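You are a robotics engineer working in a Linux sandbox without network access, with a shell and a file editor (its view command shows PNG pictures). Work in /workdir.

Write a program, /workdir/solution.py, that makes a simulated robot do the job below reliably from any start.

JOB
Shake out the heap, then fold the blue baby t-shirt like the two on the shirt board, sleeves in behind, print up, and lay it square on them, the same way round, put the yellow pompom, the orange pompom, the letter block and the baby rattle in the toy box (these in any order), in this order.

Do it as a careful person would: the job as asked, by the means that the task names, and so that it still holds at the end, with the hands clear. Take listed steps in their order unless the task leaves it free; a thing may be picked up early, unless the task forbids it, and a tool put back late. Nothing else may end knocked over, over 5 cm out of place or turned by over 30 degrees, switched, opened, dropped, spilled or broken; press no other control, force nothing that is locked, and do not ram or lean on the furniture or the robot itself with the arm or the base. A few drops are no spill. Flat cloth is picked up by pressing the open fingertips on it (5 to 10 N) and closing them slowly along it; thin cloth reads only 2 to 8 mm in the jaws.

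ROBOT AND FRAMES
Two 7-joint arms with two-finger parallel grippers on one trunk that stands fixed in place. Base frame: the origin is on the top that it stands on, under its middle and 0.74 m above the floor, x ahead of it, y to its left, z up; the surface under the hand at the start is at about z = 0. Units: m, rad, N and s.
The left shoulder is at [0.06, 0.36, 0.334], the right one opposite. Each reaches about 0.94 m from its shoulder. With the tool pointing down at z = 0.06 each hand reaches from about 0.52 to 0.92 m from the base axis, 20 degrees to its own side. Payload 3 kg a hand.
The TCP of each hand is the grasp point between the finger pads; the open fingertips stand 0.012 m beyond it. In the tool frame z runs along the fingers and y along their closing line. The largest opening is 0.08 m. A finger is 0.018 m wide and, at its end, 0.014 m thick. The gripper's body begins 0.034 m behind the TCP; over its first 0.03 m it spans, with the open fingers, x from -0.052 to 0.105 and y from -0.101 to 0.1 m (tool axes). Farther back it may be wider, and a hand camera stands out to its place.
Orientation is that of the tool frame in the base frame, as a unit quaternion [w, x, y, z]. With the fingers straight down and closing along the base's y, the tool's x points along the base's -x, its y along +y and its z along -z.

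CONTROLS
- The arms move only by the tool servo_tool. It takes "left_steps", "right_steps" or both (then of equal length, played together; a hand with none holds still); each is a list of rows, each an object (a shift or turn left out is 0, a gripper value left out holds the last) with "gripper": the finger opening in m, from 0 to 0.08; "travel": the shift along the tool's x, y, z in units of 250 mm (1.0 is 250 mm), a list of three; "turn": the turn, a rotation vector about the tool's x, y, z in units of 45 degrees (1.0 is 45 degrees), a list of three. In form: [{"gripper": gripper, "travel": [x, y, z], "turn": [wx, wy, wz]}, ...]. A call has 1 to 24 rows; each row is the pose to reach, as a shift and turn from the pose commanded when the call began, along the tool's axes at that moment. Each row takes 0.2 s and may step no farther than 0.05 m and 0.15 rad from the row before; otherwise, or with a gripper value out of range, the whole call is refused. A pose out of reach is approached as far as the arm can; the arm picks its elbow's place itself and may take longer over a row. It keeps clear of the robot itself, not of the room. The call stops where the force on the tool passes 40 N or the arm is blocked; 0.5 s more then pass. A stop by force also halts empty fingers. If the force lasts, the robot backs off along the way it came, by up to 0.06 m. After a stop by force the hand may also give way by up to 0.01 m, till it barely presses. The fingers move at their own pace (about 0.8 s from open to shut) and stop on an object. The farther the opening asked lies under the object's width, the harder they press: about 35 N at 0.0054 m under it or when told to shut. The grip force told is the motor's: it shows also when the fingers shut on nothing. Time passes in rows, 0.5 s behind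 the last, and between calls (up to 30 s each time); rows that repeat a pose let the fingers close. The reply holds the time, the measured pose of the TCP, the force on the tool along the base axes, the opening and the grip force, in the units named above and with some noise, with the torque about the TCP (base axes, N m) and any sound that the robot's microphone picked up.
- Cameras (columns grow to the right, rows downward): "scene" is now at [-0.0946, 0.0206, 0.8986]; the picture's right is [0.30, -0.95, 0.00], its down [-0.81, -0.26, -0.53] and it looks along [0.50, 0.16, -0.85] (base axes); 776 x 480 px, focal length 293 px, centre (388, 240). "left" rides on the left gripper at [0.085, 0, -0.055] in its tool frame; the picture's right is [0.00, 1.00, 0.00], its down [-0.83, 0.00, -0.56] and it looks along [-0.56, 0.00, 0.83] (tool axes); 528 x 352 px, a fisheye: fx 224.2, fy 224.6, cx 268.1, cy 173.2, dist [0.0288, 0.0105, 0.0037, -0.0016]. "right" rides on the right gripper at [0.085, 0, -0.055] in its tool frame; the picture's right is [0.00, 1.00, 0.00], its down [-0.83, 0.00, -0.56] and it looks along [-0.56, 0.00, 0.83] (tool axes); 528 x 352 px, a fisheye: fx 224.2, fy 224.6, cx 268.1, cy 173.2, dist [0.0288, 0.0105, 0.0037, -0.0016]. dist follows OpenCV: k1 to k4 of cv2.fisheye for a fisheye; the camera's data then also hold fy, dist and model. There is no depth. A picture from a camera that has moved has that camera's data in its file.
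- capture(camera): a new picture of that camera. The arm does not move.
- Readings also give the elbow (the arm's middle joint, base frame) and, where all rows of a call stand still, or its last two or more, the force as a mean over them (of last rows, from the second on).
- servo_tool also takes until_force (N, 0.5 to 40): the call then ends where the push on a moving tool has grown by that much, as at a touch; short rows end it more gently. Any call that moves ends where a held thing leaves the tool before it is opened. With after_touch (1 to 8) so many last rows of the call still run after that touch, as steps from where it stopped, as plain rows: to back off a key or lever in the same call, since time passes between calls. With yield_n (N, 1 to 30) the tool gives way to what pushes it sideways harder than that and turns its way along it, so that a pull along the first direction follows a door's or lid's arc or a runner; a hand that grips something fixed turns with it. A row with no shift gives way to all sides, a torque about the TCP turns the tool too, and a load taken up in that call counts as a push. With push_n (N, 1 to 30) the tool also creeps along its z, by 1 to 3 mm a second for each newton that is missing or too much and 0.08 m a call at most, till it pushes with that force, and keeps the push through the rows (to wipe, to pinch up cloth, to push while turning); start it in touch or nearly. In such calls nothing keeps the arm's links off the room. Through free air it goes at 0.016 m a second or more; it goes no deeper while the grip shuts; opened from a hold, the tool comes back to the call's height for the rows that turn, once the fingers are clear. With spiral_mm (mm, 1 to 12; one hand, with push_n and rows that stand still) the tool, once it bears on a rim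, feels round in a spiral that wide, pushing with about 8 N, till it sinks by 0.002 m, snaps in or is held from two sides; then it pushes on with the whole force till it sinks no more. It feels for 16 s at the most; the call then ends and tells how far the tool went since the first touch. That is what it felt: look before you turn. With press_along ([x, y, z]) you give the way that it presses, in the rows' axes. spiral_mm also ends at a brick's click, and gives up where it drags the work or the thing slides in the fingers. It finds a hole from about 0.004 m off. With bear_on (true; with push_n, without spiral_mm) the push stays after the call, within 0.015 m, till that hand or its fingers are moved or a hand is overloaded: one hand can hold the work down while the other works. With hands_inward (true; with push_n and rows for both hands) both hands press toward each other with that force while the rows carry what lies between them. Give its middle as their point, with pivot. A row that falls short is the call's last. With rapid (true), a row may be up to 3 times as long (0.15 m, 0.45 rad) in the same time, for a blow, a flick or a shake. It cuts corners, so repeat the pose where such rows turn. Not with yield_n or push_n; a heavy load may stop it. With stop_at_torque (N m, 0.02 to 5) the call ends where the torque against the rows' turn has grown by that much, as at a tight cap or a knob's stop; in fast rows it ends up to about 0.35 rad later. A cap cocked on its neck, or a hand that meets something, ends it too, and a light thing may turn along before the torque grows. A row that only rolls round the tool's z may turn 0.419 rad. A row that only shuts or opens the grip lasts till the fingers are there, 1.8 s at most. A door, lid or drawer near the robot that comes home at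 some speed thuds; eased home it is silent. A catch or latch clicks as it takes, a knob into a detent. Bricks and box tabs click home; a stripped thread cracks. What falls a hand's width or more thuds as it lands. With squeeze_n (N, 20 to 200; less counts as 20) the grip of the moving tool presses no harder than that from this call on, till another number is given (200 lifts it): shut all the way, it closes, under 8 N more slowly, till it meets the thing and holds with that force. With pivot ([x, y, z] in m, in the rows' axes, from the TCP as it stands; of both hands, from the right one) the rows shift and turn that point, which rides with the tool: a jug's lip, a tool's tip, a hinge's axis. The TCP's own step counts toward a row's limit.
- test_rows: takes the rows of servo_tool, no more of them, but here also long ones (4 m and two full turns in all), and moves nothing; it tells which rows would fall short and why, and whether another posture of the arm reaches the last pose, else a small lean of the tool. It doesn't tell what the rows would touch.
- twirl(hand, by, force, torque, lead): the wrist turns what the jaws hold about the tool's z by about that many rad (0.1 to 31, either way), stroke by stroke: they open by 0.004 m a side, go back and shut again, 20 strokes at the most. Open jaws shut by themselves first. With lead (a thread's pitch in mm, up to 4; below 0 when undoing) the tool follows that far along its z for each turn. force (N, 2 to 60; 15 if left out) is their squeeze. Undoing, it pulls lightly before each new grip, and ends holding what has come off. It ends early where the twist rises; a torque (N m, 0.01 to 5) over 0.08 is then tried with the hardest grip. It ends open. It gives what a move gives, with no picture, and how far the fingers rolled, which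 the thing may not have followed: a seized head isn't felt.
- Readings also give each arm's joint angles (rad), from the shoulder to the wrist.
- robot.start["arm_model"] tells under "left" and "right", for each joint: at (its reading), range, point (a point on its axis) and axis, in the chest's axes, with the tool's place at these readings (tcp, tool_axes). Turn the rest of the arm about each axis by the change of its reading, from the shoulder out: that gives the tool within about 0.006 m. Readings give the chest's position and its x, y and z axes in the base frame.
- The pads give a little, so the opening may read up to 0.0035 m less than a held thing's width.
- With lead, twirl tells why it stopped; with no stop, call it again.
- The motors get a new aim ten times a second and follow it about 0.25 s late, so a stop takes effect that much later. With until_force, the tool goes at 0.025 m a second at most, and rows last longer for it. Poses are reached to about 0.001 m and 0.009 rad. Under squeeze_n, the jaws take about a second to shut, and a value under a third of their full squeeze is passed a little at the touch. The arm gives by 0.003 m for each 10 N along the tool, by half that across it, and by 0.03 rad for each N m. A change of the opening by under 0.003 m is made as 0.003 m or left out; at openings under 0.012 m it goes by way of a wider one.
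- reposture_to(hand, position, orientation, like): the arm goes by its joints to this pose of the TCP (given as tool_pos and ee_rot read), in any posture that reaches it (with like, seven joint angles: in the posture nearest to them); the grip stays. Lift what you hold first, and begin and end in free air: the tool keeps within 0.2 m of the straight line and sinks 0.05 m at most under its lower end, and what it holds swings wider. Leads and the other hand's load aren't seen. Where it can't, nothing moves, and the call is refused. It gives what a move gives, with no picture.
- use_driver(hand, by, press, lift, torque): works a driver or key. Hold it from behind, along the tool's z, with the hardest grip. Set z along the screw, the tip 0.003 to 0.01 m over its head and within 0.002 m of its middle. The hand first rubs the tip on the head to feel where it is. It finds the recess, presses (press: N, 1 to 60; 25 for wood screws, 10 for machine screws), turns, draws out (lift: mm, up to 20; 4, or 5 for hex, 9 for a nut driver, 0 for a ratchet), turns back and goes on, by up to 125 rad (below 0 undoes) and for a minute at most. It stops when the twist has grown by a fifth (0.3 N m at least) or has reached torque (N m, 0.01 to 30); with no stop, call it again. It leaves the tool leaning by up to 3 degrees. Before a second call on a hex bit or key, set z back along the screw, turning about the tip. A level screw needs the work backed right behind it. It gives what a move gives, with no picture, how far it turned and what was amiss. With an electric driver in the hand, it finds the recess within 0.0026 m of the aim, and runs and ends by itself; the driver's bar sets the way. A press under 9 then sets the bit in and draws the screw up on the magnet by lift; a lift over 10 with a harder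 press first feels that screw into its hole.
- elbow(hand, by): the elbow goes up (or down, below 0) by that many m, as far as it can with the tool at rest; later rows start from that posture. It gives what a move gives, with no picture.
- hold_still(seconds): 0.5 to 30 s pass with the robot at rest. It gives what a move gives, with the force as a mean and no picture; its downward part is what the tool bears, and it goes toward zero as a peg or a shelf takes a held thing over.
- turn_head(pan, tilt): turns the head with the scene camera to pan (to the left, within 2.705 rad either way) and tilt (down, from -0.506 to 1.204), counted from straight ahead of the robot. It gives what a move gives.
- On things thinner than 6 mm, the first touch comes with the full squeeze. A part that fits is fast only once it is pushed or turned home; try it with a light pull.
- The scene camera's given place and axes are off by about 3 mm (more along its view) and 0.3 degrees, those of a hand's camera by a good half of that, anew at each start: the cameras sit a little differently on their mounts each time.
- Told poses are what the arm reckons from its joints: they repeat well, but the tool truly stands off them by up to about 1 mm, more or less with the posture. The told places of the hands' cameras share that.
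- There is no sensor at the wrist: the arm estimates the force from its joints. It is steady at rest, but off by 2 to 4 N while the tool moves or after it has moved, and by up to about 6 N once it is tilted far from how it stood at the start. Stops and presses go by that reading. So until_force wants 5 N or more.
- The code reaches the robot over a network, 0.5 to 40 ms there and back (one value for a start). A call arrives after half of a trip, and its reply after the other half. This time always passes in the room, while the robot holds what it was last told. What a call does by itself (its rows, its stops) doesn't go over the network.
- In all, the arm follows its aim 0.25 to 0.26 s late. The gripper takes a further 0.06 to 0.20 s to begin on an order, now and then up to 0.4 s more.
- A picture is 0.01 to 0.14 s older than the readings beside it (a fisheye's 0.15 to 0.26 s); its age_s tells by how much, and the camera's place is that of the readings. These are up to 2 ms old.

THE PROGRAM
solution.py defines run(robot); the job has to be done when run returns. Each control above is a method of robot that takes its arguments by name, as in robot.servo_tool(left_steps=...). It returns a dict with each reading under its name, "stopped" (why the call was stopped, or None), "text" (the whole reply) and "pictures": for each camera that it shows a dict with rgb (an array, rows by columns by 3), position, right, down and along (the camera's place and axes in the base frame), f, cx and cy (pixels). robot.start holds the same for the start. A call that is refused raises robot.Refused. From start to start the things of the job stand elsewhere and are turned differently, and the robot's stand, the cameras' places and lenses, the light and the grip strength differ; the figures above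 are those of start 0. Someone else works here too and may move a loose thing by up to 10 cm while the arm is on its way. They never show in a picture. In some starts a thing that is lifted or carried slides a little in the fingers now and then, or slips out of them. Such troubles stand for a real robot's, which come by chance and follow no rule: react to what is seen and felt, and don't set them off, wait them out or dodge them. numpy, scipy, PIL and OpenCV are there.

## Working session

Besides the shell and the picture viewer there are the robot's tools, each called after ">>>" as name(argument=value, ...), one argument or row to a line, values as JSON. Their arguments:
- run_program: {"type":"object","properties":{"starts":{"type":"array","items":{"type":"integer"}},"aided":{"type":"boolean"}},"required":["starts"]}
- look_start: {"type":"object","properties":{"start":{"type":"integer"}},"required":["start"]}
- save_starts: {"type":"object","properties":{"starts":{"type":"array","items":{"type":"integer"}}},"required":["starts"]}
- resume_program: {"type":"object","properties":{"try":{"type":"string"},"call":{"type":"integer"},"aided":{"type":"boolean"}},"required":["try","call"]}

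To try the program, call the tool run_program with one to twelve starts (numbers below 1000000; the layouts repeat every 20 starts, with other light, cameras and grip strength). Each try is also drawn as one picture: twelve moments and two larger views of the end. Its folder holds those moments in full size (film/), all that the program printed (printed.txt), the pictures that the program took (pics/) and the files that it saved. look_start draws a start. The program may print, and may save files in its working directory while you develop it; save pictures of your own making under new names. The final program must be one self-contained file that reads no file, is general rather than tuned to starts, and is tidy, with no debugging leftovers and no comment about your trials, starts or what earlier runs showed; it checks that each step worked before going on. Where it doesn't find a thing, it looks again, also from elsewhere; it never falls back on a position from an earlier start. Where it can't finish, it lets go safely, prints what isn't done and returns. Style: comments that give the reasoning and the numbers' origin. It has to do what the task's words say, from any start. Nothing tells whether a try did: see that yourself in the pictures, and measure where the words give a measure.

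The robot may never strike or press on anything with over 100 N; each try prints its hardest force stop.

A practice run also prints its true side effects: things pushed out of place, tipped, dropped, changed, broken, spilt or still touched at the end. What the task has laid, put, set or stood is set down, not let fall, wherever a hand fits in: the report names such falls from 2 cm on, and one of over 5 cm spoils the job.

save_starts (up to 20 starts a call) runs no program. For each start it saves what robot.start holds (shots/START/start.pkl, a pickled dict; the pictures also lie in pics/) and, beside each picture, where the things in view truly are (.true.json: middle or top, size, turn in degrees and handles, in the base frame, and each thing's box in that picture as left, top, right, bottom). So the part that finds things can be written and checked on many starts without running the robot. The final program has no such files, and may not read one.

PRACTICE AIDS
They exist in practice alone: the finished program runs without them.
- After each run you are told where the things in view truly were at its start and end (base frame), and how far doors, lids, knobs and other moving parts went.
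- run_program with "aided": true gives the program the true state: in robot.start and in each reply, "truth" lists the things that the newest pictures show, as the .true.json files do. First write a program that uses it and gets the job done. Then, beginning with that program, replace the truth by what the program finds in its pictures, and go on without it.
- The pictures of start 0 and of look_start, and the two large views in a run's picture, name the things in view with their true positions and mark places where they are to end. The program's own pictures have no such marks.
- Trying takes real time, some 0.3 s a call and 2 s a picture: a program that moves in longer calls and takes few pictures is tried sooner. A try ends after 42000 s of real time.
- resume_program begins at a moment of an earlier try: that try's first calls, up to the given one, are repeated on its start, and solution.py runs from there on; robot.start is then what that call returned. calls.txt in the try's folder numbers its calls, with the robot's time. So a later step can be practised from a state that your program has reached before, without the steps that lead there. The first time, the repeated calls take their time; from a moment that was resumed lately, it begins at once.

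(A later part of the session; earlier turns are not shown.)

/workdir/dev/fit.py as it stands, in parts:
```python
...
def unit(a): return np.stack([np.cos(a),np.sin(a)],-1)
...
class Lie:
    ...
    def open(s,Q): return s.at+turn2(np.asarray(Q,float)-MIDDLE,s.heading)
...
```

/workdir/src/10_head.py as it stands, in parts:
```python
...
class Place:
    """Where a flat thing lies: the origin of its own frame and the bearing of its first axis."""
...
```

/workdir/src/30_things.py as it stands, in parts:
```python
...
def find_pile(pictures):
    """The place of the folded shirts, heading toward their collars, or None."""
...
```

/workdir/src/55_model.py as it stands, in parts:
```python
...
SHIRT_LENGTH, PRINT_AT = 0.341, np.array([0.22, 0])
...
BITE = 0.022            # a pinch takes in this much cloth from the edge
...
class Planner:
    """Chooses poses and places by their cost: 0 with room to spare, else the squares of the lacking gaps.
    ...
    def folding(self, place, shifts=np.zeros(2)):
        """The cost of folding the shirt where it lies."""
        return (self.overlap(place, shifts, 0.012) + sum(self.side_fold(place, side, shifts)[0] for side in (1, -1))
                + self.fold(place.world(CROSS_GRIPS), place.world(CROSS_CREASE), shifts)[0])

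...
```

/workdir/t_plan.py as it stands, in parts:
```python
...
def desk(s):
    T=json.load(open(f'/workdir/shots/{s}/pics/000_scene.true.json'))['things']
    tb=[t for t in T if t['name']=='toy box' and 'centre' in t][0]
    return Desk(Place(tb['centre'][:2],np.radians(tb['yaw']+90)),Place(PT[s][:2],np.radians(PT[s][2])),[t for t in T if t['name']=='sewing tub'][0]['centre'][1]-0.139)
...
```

```bash
cd /workdir; cat lg.py sh2.py sheet.py; grep -n "force\|stopped" runs/014_start9/log.txt | head; grep -n "N" runs/014_start9/printed.txt | head -5; python3 lg.py runs/014_start9 | tail -60
```

```text
import sys,re
for r in sys.argv[1:]:
    print('==',r); n=''
    for l in open(f'runs/{r}/log.txt'):
        m=re.match(r'\s+#(\d+)',l)
        if m: n=m[1]
        if not l.startswith('   ') or 'SHORT' in l: print(f'#{n}',l.rstrip()[:260])
# merged top views: sh2.py out run:n+n,n ...   (centred on the shirt)
import glob,sys,os
for f in sorted(glob.glob('src/[1-2]*.py')): exec(open(f).read())
import common as C
ims=[]; Z=float(os.environ.get('Z',0.006)); R=int(os.environ.get('R',120)); K=float(os.environ.get('K',1.6))
for a in sys.argv[2:]:
    r,ns=a.split(':')
    for n in ns.split(','):
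        ps=[C.load_pic(glob.glob(f'runs/{r}/pics/{int(k):03d}_*.png')[0]) for k in n.split('+')]
        v=TopView(ps,Z); b=v.shirt(); c=b.centre if b else ps[0]['position'][:2]
        x0,x1,y0,y1=c[0]-R*CELL,c[0]+R*CELL,c[1]-R*CELL,c[1]+R*CELL; res=CELL/K
        o=[C.ortho(p,x0,x1,y0,y1,Z,res) for p in ps]; im=o[0]
        if len(o)>1:
            X,Y=np.meshgrid(np.arange(x1,x0,-res),np.arange(y1,y0,-res),indexing='ij'); d=[]
            for p in ps:
                uv=C.project(p,np.dstack([X,Y,np.full_like(X,Z)])); d.append(np.hypot(X-p['position'][0],Y-p['position'][1])+10*((uv[...,1]>0.62*p['rgb'].shape[0])|(uv[...,1]<0)))
            im=np.where((d[0]<d[1])[...,None],o[0],o[1])
        im=C.grid(im,x1,y1,res); cv2.putText(im,f"{r[1:].replace('_start','s')} {n}",(45,im.shape[0]-6),0,0.5,(255,255,0),1); ims.append(im)
C.save(sys.argv[1],C.tile(ims,int(os.environ.get('N',4))))
# contact sheet of a run's pictures as top views: sheet.py out.png run/start[:first-last][:cams] ...
import sys,glob,re,os; from common import *
out=sys.argv[1]; ims=[]; RES=float(os.environ.get('RES',0.0022)); N=int(os.environ.get('N',5)); Z=float(os.environ.get('Z',0.004))
x0,x1,y0,y1=map(float,os.environ.get('BOX','0.12,0.78,-0.55,0.2').split(','))
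for a in sys.argv[2:]:
    p=a.split(':'); lo,hi=(map(int,p[1].split('-')) if len(p)>1 and p[1] else (1,999)); cams=p[2].split(',') if len(p)>2 else ['scene']
    for f in sorted(glob.glob(f'runs/{p[0]}/pics/*.png')):
        m=re.match(r'(\d+)_(\w+)\.png',os.path.basename(f))
        if lo<=int(m[1])<=hi and m[2] in cams:
            P=load_pic(f)
            im=cv2.resize(P['rgb'],None,fx=float(os.environ['RAW']),fy=float(os.environ['RAW']),interpolation=cv2.INTER_AREA) if 'RAW' in os.environ else grid(ortho(P,x0,x1,y0,y1,Z,RES),x1,y1,RES)
            cv2.putText(im,f'{p[0][1:].replace("_start","s")} {m[1]}{m[2][0]}',(45,im.shape[0]-6),0,0.5,(255,255,0),1); ims.append(im)
save(out,tile(ims,N)); print(len(ims))
18:   #14 [100s t=15.6] 4 until_force l:[0.44,-0.16,0.025] Fz3 w39.8 e0.50 stopped in row 3 (left hand): the force on the tool changed by as much as was asked; the commanded pose now li 
33:   #29 [490s t=39.8] 4 until_force r:[0.475,-0.16,0.015] Fz2 w40.0 e0.58 stopped in row 4 (right hand): the force on the tool changed by as much as was asked; the commanded pose now l 
45:   #40 [869s t=59.2] 4 until_force l:[0.283,-0.141,0.016] Fz5 w39.8 e0.55 stopped in row 4 (left hand): the force on the tool changed by as much as was asked; the commanded pose now li 
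49:   #44 [1044s t=66.7] 5 until_force l:[0.295,0.085,0.36] Fz-1 w2.6 e0.64 r:[0.606,-0.163,0.36] Fz-3 w3.4 e0.64  
67:   #61 [1372s t=99.4] 5 until_force l:[0.451,-0.144,0.017] Fz1 w40.5 e0.46 r:[0.246,-0.19,0.017] Fz4 w40.3 e0.62 stopped in row 5 (right hand): the force on the tool changed by as much as was asked; the commanded pose now l 
88:   #80 [1830s t=131.2] 4 until_force l:[0.382,-0.102,0.015] Fz2 w39.5 e0.52 r:[0.377,-0.32,0.014] Fz4 w40.5 e0.61 stopped in row 4 (left hand): the force on the tool changed by as much as was asked; the commanded pose now li 
90:   #82 [1886s t=134.1] 1 l:[0.402,-0.103,0.015] Fz2 w5.6 e0.51 r:[0.397,-0.321,0.014] Fz4 w2.7 e0.61 stopped in row 1 (right hand): the force on the tool passed its limit at 47 N (the readings are from after the 
113:   #99 [2312s t=171.9] 4 until_force l:[0.316,0.007,0.016] Fz3 w40.2 e0.59 r:[0.262,-0.201,0.015] Fz5 w39.8 e0.62 stopped in row 4 (left hand): the force on the tool changed by as much as was asked; the commanded pose now li 
139:   #116 [2497s t=188.1] 5 until_force l:[0.614,-0.138,0.018] Fz2 w40.0 e0.42 r:[0.48,-0.309,0.018] Fz-1 w40.0 e0.58 stopped in row 5 (left hand): the force on the tool changed by as much as was asked; the commanded pose now li 
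168:   #134 [2692s t=204.9] 5 until_force l:[0.325,-0.257,0.019] Fz2 w40.3 e0.50 r:[0.421,-0.302,0.017] Fz-0 w39.5 e0.60 stopped in row 5 (left hand): the force on the tool changed by as much as was asked; the commanded pose now li 
== runs/014_start9Traceback (most recent call last):
  File "/workdir/lg.py", line 4, in <module>
    for l in open(f'runs/{r}/log.txt'):
             ~~~~^^^^^^^^^^^^^^^^^^^^^
FileNotFoundError: [Errno 2] No such file or directory: 'runs/runs/014_start9/log.txt'
```

View /workdir/runs/014_start13/film.png

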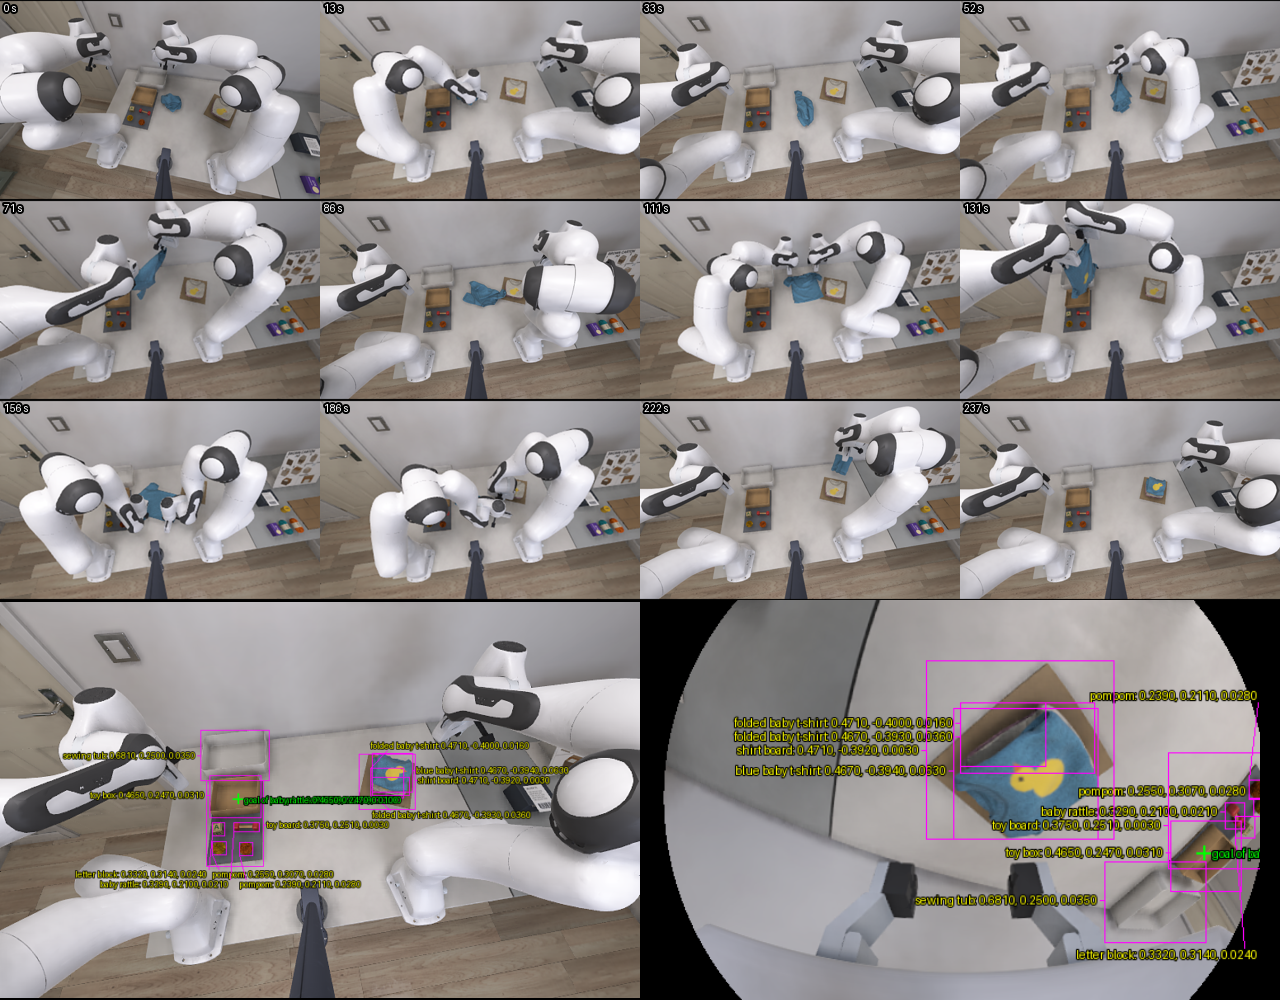

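```bash
cd /workdir; for s in 0 9 13; do ls runs/014_start$s/pics/*.png | tail -14 | xargs -n1 basename | tr '\n' ' '; echo; done; python3 lg.py 014_start0 014_start9 014_start13
```

```text
158_right.png 160_left.png 161_right.png 168_right.png 171_right.png 174_right.png 182_scene.png 183_right.png 184_left.png 186_scene.png 187_right.png 191_right.png 193_right.png 197_scene.png 
164_right.png 166_left.png 167_right.png 174_right.png 176_right.png 179_right.png 187_scene.png 188_right.png 189_left.png 191_scene.png 192_right.png 196_right.png 198_right.png 201_scene.png 
160_right.png 162_left.png 163_right.png 170_right.png 172_right.png 176_right.png 184_scene.png 185_right.png 186_left.png 188_scene.png 189_right.png 193_right.png 195_right.png 198_scene.png 
== 014_start0
#4 box [0.473 0.164] 0.0 pile [ 0.445 -0.543] 0.025939568748249542 lane -0.1463228762704489
#7 open_out: area 0.0209 shown 0.16 flat False up False holds [] cost 0.142 at [ 0.565 -0.141] 112.0
#44 stretch to [ 0.42  -0.246] 240.0 cost 0.014
#53 open_out: area 0.0575 shown 0.47 flat False up False holds [1] cost 0.231 at [ 0.379 -0.295] 25.0
#53 lay_out 1 flips [False, True] from [ 0.379 -0.295] 25.0 to [ 0.54  -0.216] 0.0 cost 0.008 crossing [25.  0.]
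#70 open_out: area 0.0857 shown 0.62 flat False up False holds [0, 1, 3] cost 0.162 at [ 0.531 -0.21 ] 5.0
#70 lay_out 0 flips [np.False_] from [ 0.531 -0.21 ] 5.0 to [ 0.46  -0.107] 60.0 cost 0.069 crossing [ 5. 60.]
#87 open_out: area 0.0888 shown 0.75 flat True up False holds [0, 1, 2, 3] cost 0.06 at [ 0.45  -0.116] 63.0
#87 STAGE sides
#107 side 1 edges [0.067 0.069 0.069 0.069 0.071] length [-0.005  0.329]
#124 side -1 edges [0.067 0.071 0.071 0.07  0.073] length [-0.008  0.328]
#124 STAGE across
#124 hem -0.007833966791465627 -0.06475441442308985 0.06193750138869842
#124 cross False (0.3, 0.3) [np.float64(0.062), np.float64(0.066)]
#141 STAGE pile
#145 bundle [ 0.486 -0.053] 64.4 sides [0.171 0.141] fill 0.97
#145 lay_on_pile lean 0 aim [ 0.454 -0.542] 2.1
#164 bundle [ 0.465 -0.544] -8.8 sides [0.172 0.16 ] fill 0.91
#164 on pile [ 0.011 -0.003] -10.9
== 014_start9
#4 box [0.474 0.151] 0.03490658503988659 pile [ 0.441 -0.563] 0.5323677515988865 lane -0.13878547673878053
#4 HIGH RISE
#7 open_out: area 0.021 shown 0.14 flat False up False holds [] cost 0.127 at [ 0.376 -0.157] 260.0
#44 stretch to [ 0.4   -0.258] 240.0 cost 0.016
#53 open_out: area 0.0666 shown 0.59 flat False up True holds [1, 3] cost 0.207 at [ 0.375 -0.301] 102.0
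#53 lay_out 1 flips [False, True] from [ 0.375 -0.301] 102.0 to [ 0.54  -0.229] 0.0 cost 0.022 crossing [-78.   0.]
#73 open_out: area 0.0824 shown 0.47 flat False up False holds [0, 1, 3] cost 0.163 at [ 0.536 -0.215] -1.0
#73 lay_out 0 flips [np.False_] from [ 0.536 -0.215] -1.0 to [ 0.46  -0.119] 60.0 cost 0.08 crossing [-1. 60.]
#91 open_out: area 0.0894 shown 0.71 flat True up False holds [0, 1, 2, 3] cost 0.072 at [ 0.438 -0.123] 64.0
#91 STAGE sides
#111 side 1 edges [0.063 0.068 0.07  0.074 0.078] length [-0.007  0.332]
#128 side -1 edges [0.07  0.069 0.067 0.067 0.07 ] length [-0.008  0.33 ]
#128 STAGE across
#128 hem -0.008117956656361896 -0.0694848824594729 0.05982060922380558
#128 cross False (0.3, 0.3) [np.float64(0.049), np.float64(0.067)]
#145 STAGE pile
#149 bundle [ 0.466 -0.062] 63.4 sides [0.176 0.149] fill 0.94
#149 lay_on_pile lean 0 aim [ 0.444 -0.562] 30.3
#168 bundle [ 0.449 -0.545] 27.7 sides [0.196 0.162] fill 0.81
#168 on pile [0.014 0.012] -2.6
== 014_start13
#4 box [0.467 0.246] 0.0 pile [ 0.466 -0.391] -0.41681200523611217 lane -0.11448439820242617
#7 open_out: area 0.0214 shown 0.16 flat False up False holds [] cost 0.112 at [ 0.569 -0.035] 113.0
#44 stretch to [ 0.52  -0.094] 340.0 cost 0.02
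#48 SETBACK the left hand did not get where it was sent: stopped in row 13 (left hand): the force on the tool passed its limit at 48 N (the readings are from after the stop); the commanded pose is now the measured one
#54 open_out: area 0.0534 shown 0.38 flat False up False holds [1] cost 0.153 at [ 0.512 -0.157] 181.0
#54 lay_out 1 flips [False, True] from [ 0.523 -0.133] 182.0 to [ 0.54  -0.134] 0.0 cost 0.007 crossing [2. 0.]
#71 open_out: area 0.0771 shown 0.39 flat False up False holds [0, 2, 3] cost 0.134 at [ 0.559 -0.14 ] 8.0
#71 lay_out 0 flips [np.False_] from [ 0.559 -0.14 ] 8.0 to [ 0.4   -0.045] 60.0 cost 0.037 crossing [ 8. 60.]
#89 open_out: area 0.0887 shown 0.76 flat True up False holds [0, 1, 3] cost 0.045 at [ 0.386 -0.053] 65.0
#89 STAGE sides
#109 side 1 edges [0.066 0.066 0.066 0.065 0.065] length [-0.005  0.333]
#126 side -1 edges [0.073 0.074 0.072 0.071 0.077] length [-0.006  0.332]
#126 STAGE across
#126 hem -0.0060684755159614 -0.07052221907542704 0.061834361404588443
#126 cross False (0.3, 0.3) [np.float64(0.05), np.float64(-0.011)]
#143 STAGE pile
#147 bundle [0.421 0.012] 65.8 sides [0.169 0.139] fill 0.97
#147 lay_on_pile lean 0 aim [ 0.471 -0.392] -23.5
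#166 bundle [ 0.472 -0.393] -25.7 sides [0.168 0.158] fill 0.92
#166 on pile [0.001 0.   ] -2.2
```

```bash
cd /workdir; R=65 K=3 N=3 Z=0.012 python3 sh2.py pics/a.png 014_start0:171 014_start9:176 014_start13:172; R=65 K=3 N=3 Z=0.058 python3 sh2.py pics/b.png 014_start0:191 014_start9:196 014_start13:193; python3 - <<'E'
import cv2,numpy as np
a=cv2.imread('pics/a.png');b=cv2.imread('pics/b.png')
side=np.hstack([cv2.resize(cv2.imread(f),(a.shape[1]//3,260)) for f in ['runs/014_start0/pics/193_right.png','runs/014_start9/pics/198_right.png','runs/014_start13/pics/195_right.png']])
side=cv2.resize(side,(a.shape[1],260))
cv2.imwrite('pics/a.png',np.vstack([a,b,side]))
E
```

```text
(no output)
```

View /workdir/pics/a.png

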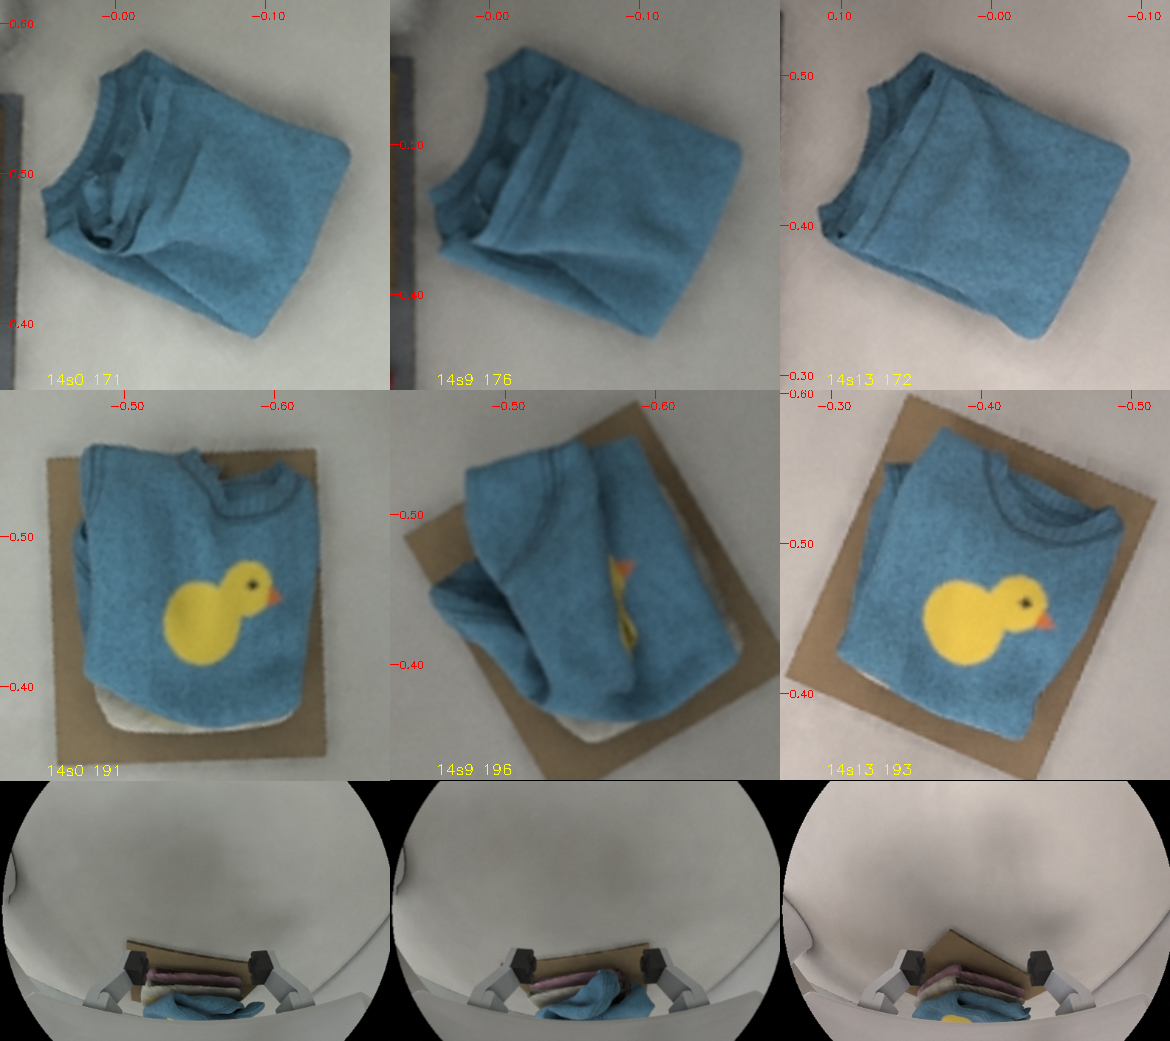

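```bash
cd /workdir; python3 - <<'E'
import cv2,numpy as np,sys
sys.path.insert(0,'.')
import common as C
rows=[]
for s,ns in ((0,(182,183,184,186,187)),(9,(187,188,189,191,192)),(13,(184,185,186,188,189))):
    r=[]
    import glob
    for n in ns:
        f=glob.glob(f'runs/014_start{s}/pics/{n}_*.png')[0]
        im=cv2.imread(f).astype(int)
        m=(im[...,0]>im[...,2]*1.35)&(im[...,1]>im[...,2]*1.2)&(im[...,0]>50)
        k,l,st,ce=cv2.connectedComponentsWithStats(m.astype(np.uint8))
        c=ce[1+st[1:,4].argmax()] if k>1 else (200,200)
        w=55 if 'scene' in f else (130 if 'right' in f else 50)
        p=cv2.getRectSubPix(im.astype(np.uint8),(2*w,2*w),(float(c[0]),float(c[1])))
        r.append(cv2.resize(p,(280,280),interpolation=cv2.INTER_CUBIC))
    rows.append(np.hstack(r))
cv2.imwrite('pics/a.png',np.vstack(rows))
E
tail -32 runs/014_start9/log.txt | cut -c1-200
```

```text
   #152 pic right
      truth {"centre":[0.468,-0.069,0.013],"corners":[[0.373,-0.105,0.017],[0.501,-0.159,0.029],[0.568,-0.017,0.005],[0.432,0.037,0.013]],"top_z":0.039,"own_corners":[[0.516,-0.017,0.011],[0.49,-0.002
   #153 [2936s t=229.7] 3 r:[0.427,-0.135,0.045] Fz1 w40.2 e0.60  
   #154 [2979s t=231.7] 4 until_force r:[0.427,-0.135,0.019] Fz2 w39.8 e0.58 stopped in row 4 (right hand): the force on the tool changed by as much as was asked; the commanded pose now l 
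   #155 [3029s t=233.6] 7 push_n r:[0.436,-0.118,0.018] Fz8 w6.9 e0.57  
   #156 [3049s t=234.3] 1 r:[0.436,-0.118,0.018] Fz7 w6.9 e0.57  
   #157 [3176s t=239.6] 24 r:[0.515,-0.255,0.257] Fz-1 w3.5 e0.65  
   #158 [3279s t=243.7] 18 r:[0.561,-0.493,0.261] Fz-2 w3.4 e0.65  
   #159 pic scene
      truth {"centre":[0.559,-0.492,0.16],"corners":[[0.503,-0.44,0.095],[0.538,-0.56,0.126],[0.61,-0.526,0.084],[0.59,-0.452,0.079]],"top_z":0.262,"own_corners":[[0.508,-0.434,0.089],[0.552,-0.526,0.
   #160 pic right
      truth {"centre":[0.559,-0.492,0.16],"corners":[[0.504,-0.438,0.095],[0.536,-0.56,0.127],[0.609,-0.527,0.084],[0.561,-0.431,0.222]],"top_z":0.262,"own_corners":[[0.509,-0.433,0.089],[0.551,-0.527
   #161 pic left
      truth {"centre":[0.559,-0.493,0.16],"corners":[[0.505,-0.437,0.095],[0.536,-0.561,0.127],[0.604,-0.533,0.24],[0.562,-0.431,0.222]],"top_z":0.262,"own_corners":[[0.51,-0.432,0.089],[0.551,-0.527,
   #162 [3357s t=247.1] 14 r:[0.388,-0.595,0.073] Fz2 w3.5 e0.63  
   #163 pic scene
      truth {"centre":[0.456,-0.555,0.062],"corners":[[0.374,-0.533,0.071],[0.406,-0.647,0.068],[0.558,-0.585,0.054],[0.456,-0.447,0.044]],"top_z":0.094,"own_corners":[[0.447,-0.457,0.024],[0.492,-0.5
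   #164 pic right
      truth {"centre":[0.456,-0.555,0.062],"corners":[[0.374,-0.533,0.071],[0.406,-0.647,0.068],[0.558,-0.585,0.054],[0.456,-0.447,0.044]],"top_z":0.094,"own_corners":[[0.447,-0.457,0.024],[0.492,-0.5
   #165 [3380s t=248.1] 1 r:[0.388,-0.595,0.073] Fz-0 w17.4 e0.63  
   #166 [3412s t=250.0] 7 r:[0.362,-0.61,0.163] Fz-1 w40.5 e0.66  
   #167 [3416s t=251.9] 7 r:[0.488,-0.586,0.316] Fz-0 w40.5 e0.65  
   #168 pic right
      truth {"centre":[0.456,-0.555,0.063],"corners":[[0.377,-0.524,0.071],[0.407,-0.654,0.069],[0.559,-0.586,0.053],[0.456,-0.447,0.044]],"top_z":0.095,"own_corners":[[0.447,-0.457,0.024],[0.493,-0.5
bundle [ 0.449 -0.545] 27.7 sides [0.196 0.162] fill 0.81
on pile [0.014 0.012] -2.6
   #169 [3424s t=254.5] 10 r:[0.394,-0.362,0.099] Fz0 w70.6 e0.65  
   #170 pic right
      truth {"centre":[0.456,-0.555,0.063],"corners":[[0.377,-0.524,0.071],[0.407,-0.654,0.069],[0.559,-0.586,0.053],[0.456,-0.447,0.044]],"top_z":0.095,"own_corners":[[0.447,-0.457,0.024],[0.493,-0.5
   #172 [3432s t=257.7] 13 l:[0.38,0.359,0.3] Fz0 w40.0 e0.63 r:[0.42,-0.52,0.3] Fz-1 w40.5 e0.65  
   #173 pic scene
      truth {"centre":[0.456,-0.555,0.063],"corners":[[0.377,-0.524,0.071],[0.407,-0.654,0.069],[0.559,-0.586,0.053],[0.456,-0.447,0.044]],"top_z":0.095,"own_corners":[[0.447,-0.457,0.024],[0.493,-0.5
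```

View /workdir/pics/a.png

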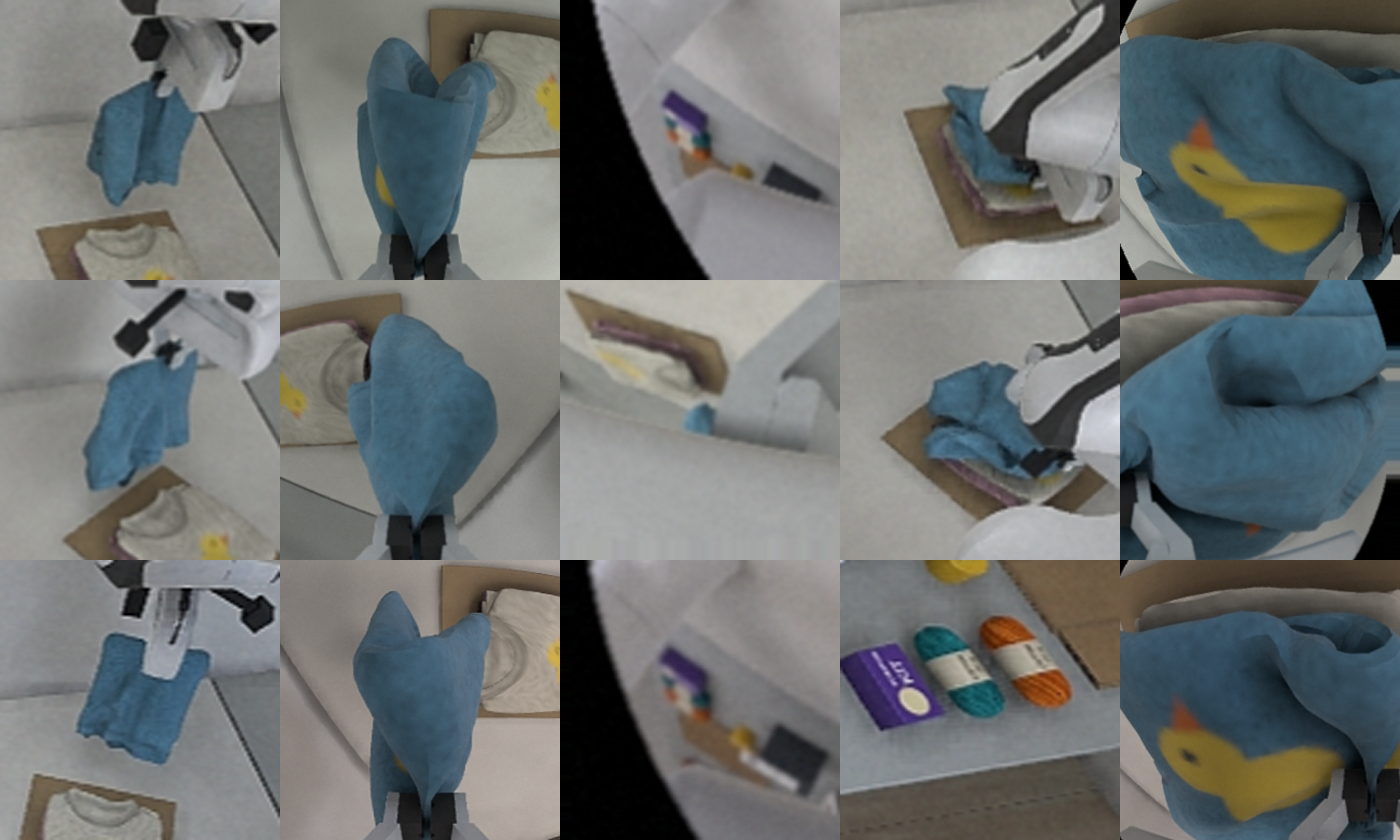

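```bash
cd /workdir; cat common.py | head -40; ls shots | head -50 | tr '\n' ' '; python3 - <<'E'
import json,glob,numpy as np
for s in range(20):
    T={}
    for f in glob.glob(f'shots/{s}/**/*.true.json',recursive=True):
        j=json.load(open(f)); 
        for t in (j if isinstance(j,list) else j.get('things',j.get('truth'))): T.setdefault(t['name'],t)
    b=T.get('shirt board'); x=T.get('toy box')
    print(s,{k:v for k,v in b.items() if k not in('name','box','size')} if b else None,'box',x and x['centre'])
E
grep -n "" runs/014_start0/calls.txt | sed -n '84,92p' | cut -c1-150; sed -n '/#85 /,/#89 /p' runs/014_start0/log.txt | cut -c1-150; grep truth runs/014_start13/log.txt | tail -1
```

```text
import numpy as np, cv2, json, pickle
def load_pic(path):
    d=json.load(open(path[:-4]+'.json'))
    for k in ('position','right','down','along','dist'):
        if k in d: d[k]=np.array(d[k],float)
    d['rgb']=cv2.cvtColor(cv2.imread(path),cv2.COLOR_BGR2RGB)
    return d
def project(p,P):
    P=np.asarray(P,float); d=P-p['position']
    x=d@p['right']; y=d@p['down']; z=d@p['along']
    if p.get('model')=='fisheye':
        r=np.hypot(x,y); th=np.arctan2(r,z); k=p['dist']; t2=th*th
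        td=th*(1+t2*(k[0]+t2*(k[1]+t2*(k[2]+t2*k[3]))))
        s=td/np.maximum(r,1e-9)
        return np.stack([p['cx']+p['f']*x*s,p['cy']+p['fy']*y*s],-1)
    z=np.maximum(z,1e-6)
    return np.stack([p['cx']+p['f']*x/z,p['cy']+p['f']*y/z],-1)
def ortho(p,x0,x1,y0,y1,z=0,res=0.001):
    xs=np.arange(x1,x0,-res); ys=np.arange(y1,y0,-res)
    X,Y=np.meshgrid(xs,ys,indexing='ij')
    uv=project(p,np.stack([X,Y,np.full_like(X,z)],-1)).astype(np.float32)
    return cv2.remap(p['rgb'],uv[...,0]-0.5,uv[...,1]-0.5,cv2.INTER_CUBIC)
def grid(im,x1,y1,res,step=0.1):
    im=im.copy();H,W=im.shape[:2]
    for x in np.arange(-1,1.5,step):
        r=int(round((x1-x)/res))
        if 0<=r<H: cv2.line(im,(0,r),(8,r),(255,0,0),1); cv2.putText(im,f'{x:.2f}',(9,r+4),0,0.35,(255,0,0),1)
    for y in np.arange(-1,1,step):
        c=int(round((y1-y)/res))
        if 0<=c<W: cv2.line(im,(c,0),(c,8),(255,0,0),1); cv2.putText(im,f'{y:.2f}',(c-14,19),0,0.35,(255,0,0),1)
    return im
def save(path,im): cv2.imwrite(path,cv2.cvtColor(im,cv2.COLOR_RGB2BGR))
def tile(ims,n):
    h=max(i.shape[0] for i in ims); w=max(i.shape[1] for i in ims)
    ims=[np.pad(i,((0,h-i.shape[0]),(0,w-i.shape[1]),(0,0))) for i in ims]
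    while len(ims)%n: ims.append(np.zeros_like(ims[0]))
    return np.vstack([np.hstack(ims[k:k+n]) for k in range(0,len(ims),n)])
0 1 10 11 12 13 14 15 16 17 18 19 2 3 4 5 6 7 8 9 84:84 141.7 s servo_tool
85:85 141.7 s test_rows
86:86 145.6 s servo_tool
87:87 145.7 s capture
88:88 148.7 s servo_tool
89:89 148.7 s capture
90:90 148.7 s capture
91:91 150.9 s servo_tool
92:92 150.9 s capture
      truth {"centre":[0.467,-0.394,0.063],"corners":[[0.373,-0.429,0.06],[0.514,-0.497,0.047],[0.58,-0.374,0.055],[0.43,-0.304,0.061]],"top_z":0.087,"own_corners":[[0.554,-0.343,0.053],[0.491,-0.422,0.052],[0.506,-0.416,0.06],[0.478,-0.426,0.071]],"lies_open":0.28,"neck":[0.54,-0.447,0.048]}Traceback (most recent call last):
  File "<stdin>", line 8, in <module>
KeyError: 'centre'
```

```bash
cd /workdir; python3 - <<'E'
import json,glob,numpy as np
for s in range(20):
    T={}
    for f in glob.glob(f'shots/{s}/**/*.true.json',recursive=True):
        j=json.load(open(f)); 
        for t in (j if isinstance(j,list) else j.get('things',j.get('truth'))): T.setdefault(t['name'],t)
    b=T.get('shirt board'); x=T.get('toy box')
    f=lambda t:t and [v for k,v in t.items() if k not in('name','box','size')]
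    print(s,f(b),'box',f(x))
print(T.keys()); print(T['folded baby t-shirt'])
E
sed -n '/#84 /,/#90 /p' runs/014_start0/log.txt | cut -c1-150; for s in 0 9; do grep truth runs/014_start$s/log.txt | tail -1; done;  sed -n '/#145 /,/#147 /p' runs/014_start13/log.txt | grep truth
```

```text
0 None box [[0.472, 0.168, 0.01], -92.0]
1 None box [[0.474, 0.176, 0.01], -87.0]
2 None box [[0.429, 0.255, 0.01], -90.0]
3 None box [[0.467, 0.184, 0.01], -91.0]
4 None box [[0.469, 0.186, 0.01], -87.0]
5 None box [[0.416, 0.146, 0.01], -95.0]
6 None box [[0.479, 0.155, 0.01], -90.0]
7 None box [[0.465, 0.165, 0.01], -89.0]
8 None box [[0.471, 0.235, 0.01], -93.0]
9 None box [[0.479, 0.155, 0.01], -90.0]
10 None box [[0.479, 0.255, 0.01], -90.0]
11 None box [[0.473, 0.12, 0.01], -90.0]
12 None box [[0.478, 0.271, 0.01], -90.0]
13 None box [[0.465, 0.247, 0.01], -92.0]
14 None box [[0.467, 0.199, 0.01], -91.0]
15 None box [[0.464, 0.23, 0.01], -93.0]
16 None box [[0.479, 0.205, 0.01], -90.0]
17 None box [[0.468, 0.163, 0.01], -90.0]
18 None box [[0.479, 0.155, 0.01], -90.0]
19 None box [[0.476, 0.191, 0.01], -89.0]
dict_keys(['blue baby t-shirt', 'pompom', 'toy box', 'letter block', 'baby rattle', 'light switch rocker', 'sewing tub', 'toy board'])
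   #84 [2190s t=141.7] 7 l:[0.276,-0.204,0.109] Fz-0 w40.3 e0.57 r:[0.467,-0.315,0.11] Fz-0 w39.5 e0.64  
   #86 [2200s t=145.6] 17 l:[0.381,0.358,0.301] Fz1 w40.3 e0.63 r:[0.421,-0.521,0.3] Fz0 w39.5 e0.65  
   #87 pic scene
      truth {"centre":[0.454,-0.108,0.004],"corners":[[0.263,-0.209,0.006],[0.474,-0.319,0.009],[0.643,-0.081,0.012],[0.33,0.06,0.008]],"top_z":0.027,
open_out: area 0.0888 shown 0.75 flat True up False holds [0, 1, 2, 3] cost 0.06 at [ 0.45  -0.116] 63.0
STAGE sides
   #88 [2209s t=148.7] 11 l:[0.515,0.009,0.268] Fz-0 w40.3 e0.63 r:[0.379,-0.249,0.271] Fz1 w39.5 e0.63  
   #89 pic left
      truth {"centre":[0.454,-0.108,0.004],"corners":[[0.263,-0.209,0.006],[0.474,-0.319,0.009],[0.643,-0.081,0.012],[0.33,0.06,0.008]],"top_z":0.027,
   #90 pic right
      truth {"centre":[0.466,-0.543,0.062],"corners":[[0.38,-0.609,0.056],[0.541,-0.63,0.034],[0.555,-0.47,0.054],[0.408,-0.472,0.056]],"top_z":0.092,"own_corners":[[0.522,-0.502,0.048],[0.506,-0.56,0.05],[0.507,-0.513,0.076],[0.514,-0.505,0.066]],"lies_open":0.3,"neck":[0.543,-0.564,0.032]}
      truth {"centre":[0.456,-0.555,0.063],"corners":[[0.377,-0.524,0.071],[0.407,-0.654,0.069],[0.559,-0.586,0.053],[0.456,-0.447,0.044]],"top_z":0.095,"own_corners":[[0.447,-0.457,0.024],[0.493,-0.571,0.053],[0.475,-0.504,0.069],[0.516,-0.481,0.027]],"lies_open":0.28,"neck":[0.523,-0.514,0.038]}
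      truth {"centre":[0.416,0.007,0.014],"corners":[[0.326,-0.029,0.01],[0.44,-0.089,0.014],[0.514,0.054,0.004],[0.391,0.114,0.008]],"top_z":0.039,"own_corners":[[0.462,0.066,0.008],[0.44,0.084,0.01],[0.426,0.046,0.01],[0.396,0.034,0.018]],"lies_open":0.26,"neck":[0.446,0.091,0.002]}Traceback (most recent call last):
  File "<stdin>", line 10, in <module>
KeyError: 'folded baby t-shirt'
```

```bash
cd /workdir; cat > dev/piles.py <<'E'
import json,glob,pickle,numpy as np
for f in sorted(glob.glob('src/[1-5]*.py')): exec(open(f).read())
for s in range(20):
    T={}
    for f in glob.glob(f'shots/{s}/**/*.true.json',recursive=True):
        j=json.load(open(f)); 
        for t in (j if isinstance(j,list) else j.get('things',j.get('truth'))): T.setdefault(t['name'],t)
    st=pickle.load(open(f'shots/{s}/start.pkl','rb'))
    p=find_pile([st['pictures']['scene']]) or find_pile([st['pictures']['right']])
    print(s, None if p is None else (p.at.round(3).tolist(), round(np.degrees(p.heading))), [ {k:v for k,v in t.items() if k not in('name','box')} for n,t in T.items() if 'board' in n and 'toy' not in n or 'folded' in n][:1])
E
python3 dev/piles.py; cat mock.py | head -60; cat t_plan.py | head -40
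```

```text
0 ([0.445, -0.542], 2) []
1 ([0.464, -0.448], -9) []
2 ([0.386, -0.34], 4) []
3 None []
4 ([0.48, -0.406], 2) []
5 ([0.438, -0.518], -5) []
6 ([0.431, -0.537], 12) []
7 ([0.479, -0.456], 36) []
8 ([0.444, -0.315], 31) []
9 ([0.444, -0.564], 31) []
10 ([0.378, -0.371], -27) []
11 None []
12 ([0.425, -0.459], 12) []
13 ([0.467, -0.392], -24) []
14 ([0.396, -0.516], -16) []
15 ([0.431, -0.443], -24) []
16 ([0.346, -0.424], -26) []
17 ([0.44, -0.425], -14) []
18 None []
19 ([0.439, -0.501], 36) []
# dry run of the program against a kinematic stand-in, to catch coding errors
import os,glob,sys,pickle,json,traceback; os.chdir('/tmp')
for f in sorted(glob.glob('/workdir/src/[1-8]*.py')): exec(open(f).read())
sys.path.insert(0,'/workdir'); import common as C
np.set_printoptions(precision=3,suppress=True,linewidth=200)
note=print; LANE=0
src=open('/workdir/t_plan.py').read(); exec(src[src.index('PT='):src.index('if __name__')])
class Mock:
    class Refused(Exception): pass
    def __init__(s,st=0):
        s.start=pickle.load(open(f'/workdir/shots/{st}/start.pkl','rb')); s.st={k:v for k,v in s.start.items() if k!='pictures'}
        s.poly=None; s.z=0.004; s.rows=0; s.calls=0
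        s.P={h:(np.array(s.st[h+'_tool_pos']),STRAIGHT_DOWN.copy()) for h in HANDS}
    def rep(s,**k):
        for h in HANDS:
            s.st[h+'_tool_pos']=s.P[h][0].tolist(); x,y,z,w=Rotation.from_matrix(s.P[h][1]).as_quat(); s.st[h+'_ee_rot']=[w,x,y,z]
        s.calls+=1
        return {**s.st,'stopped':None,'text':'every row is in reach',**k}
    def turn_head(s,**k): return s.rep()
    def reposture_to(s,hand,position,orientation,like):
        w,x,y,z=orientation; s.P[hand]=(np.array(position),Rotation.from_quat([x,y,z,w]).as_matrix()); return s.rep()
    def hold_still(s,**k): return s.rep()
    def test_rows(s,**k): return {'text':'every row is in reach'}
    def servo_tool(s,left_steps=None,right_steps=None,rapid=False,**k):
        for h,rows in zip(HANDS,(left_steps,right_steps)):
            if not rows: continue
            assert len(rows)<=24
            p,R=s.P[h]; lp,lR=p,R
            for r in rows:
                q=p+R@np.array(r.get('travel',[0,0,0]))*0.25; Q=R@Rotation.from_rotvec(np.array(r.get('turn',[0,0,0]))*np.pi/4).as_matrix()
                m=3 if rapid else 1
                if length(q-lp)>0.05*m or Rotation.from_matrix(lR.T@Q).magnitude()>0.15*m: raise s.Refused(f'row too long {length(q-lp)}')
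                lp,lR=q,Q
                if 'gripper' in r: assert 0<=r['gripper']<=0.08; s.st[h+'_gripper_width']=max(r['gripper'],0.004)
            lp=lp.copy(); lp[2]=max(lp[2],0.012); s.P[h]=(lp,lR)
        s.rows+=len(left_steps or right_steps)+2.5
        return s.rep()
    def capture(s,camera):
        p=dict(s.start['pictures'][camera])
        if camera!='scene':
            t,R=s.P[camera]; p.update(position=t+R@[0.085,0,-0.055],right=R@[0,1,0],down=R@[-0.83,0,-0.56],along=R@[-0.56,0,0.83])
        im=np.full(p['rgb'].shape,150,np.uint8)
        for poly,col in s.poly:
            q=edge_points(poly,0.004)[0]; u,v=project(p,np.c_[q,np.full(len(q),s.z)])
            cv2.fillPoly(im,[np.round(np.c_[u-0.5,v-0.5]*16).astype(np.int32)],col,shift=4)
        p['rgb']=im; return s.rep(pictures={camera:p})
BLUE=(60,100,130)
def attempt(name,f):
    r0=M.rows
    try: r=f(); print('OK',name,round((M.rows-r0)*0.2,1),'s'); return r
    except (Setback,GiveUp) as e: print('setback',name,e)
    except Exception: print('ERROR',name); traceback.print_exc()
if __name__=='__main__':
    M=Mock(0); g=Rig(M); d=desk(0); S=Shirt(g,d)
    P=Place((0.55,-0.3),np.radians(130)); M.poly=[(P.world(SHIRT.polygon),BLUE)]
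    blob=attempt('look',S.look); place=SHIRT.find(blob)[0]
    attempt('loosen',lambda:S.loosen(blob)); attempt('stretch',lambda:S.stretch_out(blob,0))
    for h in HOLDS: print(attempt('lay',lambda:S.lay_out(place,blob,h)))
    P=Place((0.44,-0.35),np.radians(85)); M.poly=[(P.world(SHIRT.polygon),BLUE)]
    attempt('open',S.open_out)
import os,glob,sys,time,json; os.chdir('/tmp')
for f in sorted(glob.glob('/workdir/src/[1-7]*.py')): exec(open(f).read())
sys.path.insert(0,'/workdir'); import common as C
note=print
PT={0:(0.449,-0.544,3),2:(0.387,-0.342,5),3:(0.483,-0.539,11),5:(0.427,-0.523,-4),7:(0.488,-0.461,37),8:(0.452,-0.326,31),9:(0.444,-0.567,31),10:(0.378,-0.373,-26),11:(0.419,-0.535,29),12:(0.428,-0.46,13),14:(0.396,-0.519,-15),17:(0.444,-0.431,-13),18:(0.349,-0.473,-37),1:(0.467,-0.449,-9),4:(0.475,-0.41,1),6:(0.43,-0.55,12),13:(0.44,-0.40,-24),15:(0.43,-0.45,-22),16:(0.335,-0.425,-25),19:(0.435,-0.5,35)}
def desk(s):
    T=json.load(open(f'/workdir/shots/{s}/pics/000_scene.true.json'))['things']
    tb=[t for t in T if t['name']=='toy box' and 'centre' in t][0]
    return Desk(Place(tb['centre'][:2],np.radians(tb['yaw']+90)),Place(PT[s][:2],np.radians(PT[s][2])),[t for t in T if t['name']=='sewing tub'][0]['centre'][1]-0.139)
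if __name__=='__main__':
  fmt=lambda c,p:f'{np.sqrt(c)*1000:2.0f} {p.world((0.17,0))[0]:.2f},{p.world((0.17,0))[1]:5.2f} {np.degrees(p.heading):3.0f}'
  for s in map(int,sys.argv[1:]):
    d=desk(s); P=Planner(d); out=f'{s:2d} lane {d.lane:.2f}'; t=time.time()
    far=min(d.wall-0.11,0.65); poses={'left':Pose((far-0.41,d.lane+0.12),0.36,-np.pi/2),'right':Pose((far-0.03,d.lane+0.12),0.36,0)}
    hold=Hold((0.235,0.19),(0.235,-0.19)); c,p,_,_=P.landings(hold,hold.grips,poses,(0,1))[0]; out+=' stretch '+fmt(c,p)
    for flip in (0,1):
        o=[(c+l[0],l[1],crossing(l[2])) for c,poses,grips in P.takings(p,HEM) for l in P.landings(HEM,grips,poses,[flip])[:1]]
        c,q,x=min(o,key=lambda o:o[0]); out+=f' | {fmt(c,q)} x{np.degrees(x):4.0f} fold {np.sqrt(P.folding(q))*1000:2.0f} re {np.sqrt(min(t[0] for t in P.takings(q,HEM)))*1000:2.0f}'
    print(out,round(time.time()-t,1),flush=True)
```

```bash
cd /workdir; cp -r src bak/src_014; cat > dev/t_land.py <<'E'
import sys; exec(open('/workdir/t_plan.py').read().split("if __name__")[0])
def best(P,d,lo,hi):
    xs, ys = np.arange(0.3, 0.56, 0.02), d.lane + np.arange(-0.16, 0.11, 0.01)
    m=np.stack(np.meshgrid(xs, ys), -1).reshape(-1, 2); o=[]
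    for h in np.radians(np.arange(lo,hi,10)):
        p=Place(-SHIRT_LENGTH/2*unit(h),h); c=P.folding(p,m); o.append((c.min(),m[c.argmin()],h))
    c,a,h=min(o,key=lambda o:o[0]); return f'{np.sqrt(c)*1000:3.0f} {a[0]:.2f},{a[1]:5.2f} {np.degrees(h):4.0f}'
for s in map(int,sys.argv[1:]):
    d=desk(s); P=Planner(d); out=f'{s:2d}'
    for CROSS_GRIPS in (np.array([(BITE, 0.06), (BITE, -0.06)]),np.array([(0.305, 0.068), (0.305, -0.068)])):
        out+=' || '+' | '.join(best(P,d,lo,lo+90) for lo in (0,90,180,270))
    print(out,flush=True)
E
nproc; for g in "0 2 3 5" "7 8 9 10" "11 12 13 14" "16 17 18 19"; do python3 dev/t_land.py $g & done; wait
```

```text
2
 0 ||  55 0.46,-0.09   60 |  29 0.42,-0.11  110 |  37 0.42,-0.18  220 |  33 0.42,-0.20  310 ||  71 0.42,-0.11   50 |  48 0.42,-0.12  110 |  35 0.44,-0.17  220 |  38 0.42,-0.17  320
 7 ||  59 0.44,-0.10   60 |  51 0.44,-0.11  100 |  48 0.38,-0.18  210 |  45 0.42,-0.20  310 ||  80 0.40,-0.14   40 |  58 0.42,-0.15  110 |  42 0.42,-0.15  220 |  41 0.42,-0.17  310
16 ||  43 0.44,-0.08   60 |  26 0.42,-0.09  110 |  22 0.42,-0.18  220 |  31 0.50,-0.18  330 ||  56 0.42,-0.11   40 |  40 0.42,-0.13  120 |  33 0.44,-0.15  220 |  33 0.46,-0.11  310
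11 ||  80 0.44,-0.13   60 |  50 0.40,-0.14  110 |  59 0.40,-0.18  210 |  66 0.46,-0.19  310 ||  96 0.42,-0.14   50 |  65 0.40,-0.14  110 |  52 0.42,-0.17  210 |  51 0.44,-0.18  320
17 ||  63 0.46,-0.10   60 |  35 0.40,-0.13  120 |  53 0.42,-0.13  210 |  59 0.46,-0.15  310 ||  75 0.42,-0.12   50 |  43 0.42,-0.13  120 |  45 0.44,-0.15  220 |  46 0.44,-0.14  320
 2 ||  40 0.42,-0.02   60 |  38 0.42,-0.04  110 |  47 0.44,-0.09  230 |  50 0.50,-0.13  340 ||  39 0.42,-0.07   30 |  49 0.42,-0.06  110 |  36 0.44,-0.07  240 |  37 0.44,-0.07  310
12 ||  23 0.40,-0.04   60 |  18 0.40,-0.09  120 |  14 0.40,-0.13  210 |  14 0.48,-0.13  310 ||  23 0.42,-0.09   50 |  14 0.42,-0.11  120 |  14 0.42,-0.12  220 |  17 0.44,-0.13  320
 8 ||  47 0.38,-0.04   60 |  33 0.42,-0.05  110 |  53 0.36,-0.06  210 |  57 0.46,-0.20  320 ||  43 0.42,-0.09   30 |  46 0.38,-0.09  120 |  51 0.42,-0.07  240 |  45 0.42,-0.07  290
13 ||  23 0.38,-0.03   60 |  30 0.42,-0.08  110 |  29 0.40,-0.12  230 |  39 0.46,-0.13  310 ||  45 0.40,-0.10   50 |  39 0.42,-0.11  110 |  30 0.42,-0.09  220 |  32 0.46,-0.08  310
 9 ||  61 0.46,-0.11   60 |  36 0.40,-0.14  110 |  41 0.42,-0.20  220 |  42 0.42,-0.20  310 ||  79 0.42,-0.13   50 |  54 0.40,-0.14  110 |  41 0.44,-0.17  220 |  42 0.42,-0.17  320
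18 ||  61 0.46,-0.11   60 |  51 0.44,-0.12  100 |  41 0.42,-0.20  220 |  50 0.46,-0.20  320 ||  81 0.42,-0.13   50 |  56 0.42,-0.15  110 |  43 0.44,-0.16  220 |  50 0.44,-0.17  320
 3 ||  49 0.44,-0.09   60 |  29 0.42,-0.11  110 |  30 0.42,-0.20  220 |  24 0.42,-0.20  310 ||  67 0.40,-0.12   40 |  47 0.42,-0.12  110 |  30 0.44,-0.17  220 |  33 0.42,-0.16  320
14 ||  42 0.42,-0.09   50 |  47 0.42,-0.14  110 |  27 0.40,-0.19  220 |  25 0.46,-0.19  320 ||  61 0.40,-0.10   40 |  52 0.42,-0.14  110 |  27 0.44,-0.15  220 |  35 0.44,-0.13  310
 5 ||  67 0.42,-0.12   50 |  40 0.40,-0.13  110 |  49 0.42,-0.19  220 |  53 0.42,-0.20  310 ||  81 0.40,-0.12   50 |  54 0.42,-0.13  110 |  47 0.42,-0.17  220 |  46 0.42,-0.16  310
10 ||  30 0.38,-0.04   60 |  29 0.46,-0.04  110 |  23 0.46,-0.13  230 |  38 0.52,-0.15  330 ||  39 0.42,-0.07   30 |  34 0.44,-0.11  130 |  30 0.42,-0.10  220 |  31 0.48,-0.07  310
19 ||  48 0.44,-0.08   60 |  37 0.40,-0.13  110 |  31 0.42,-0.18  220 |  29 0.46,-0.19  320 ||  64 0.42,-0.11   40 |  49 0.42,-0.14  110 |  30 0.44,-0.16  220 |  34 0.44,-0.14  310
```

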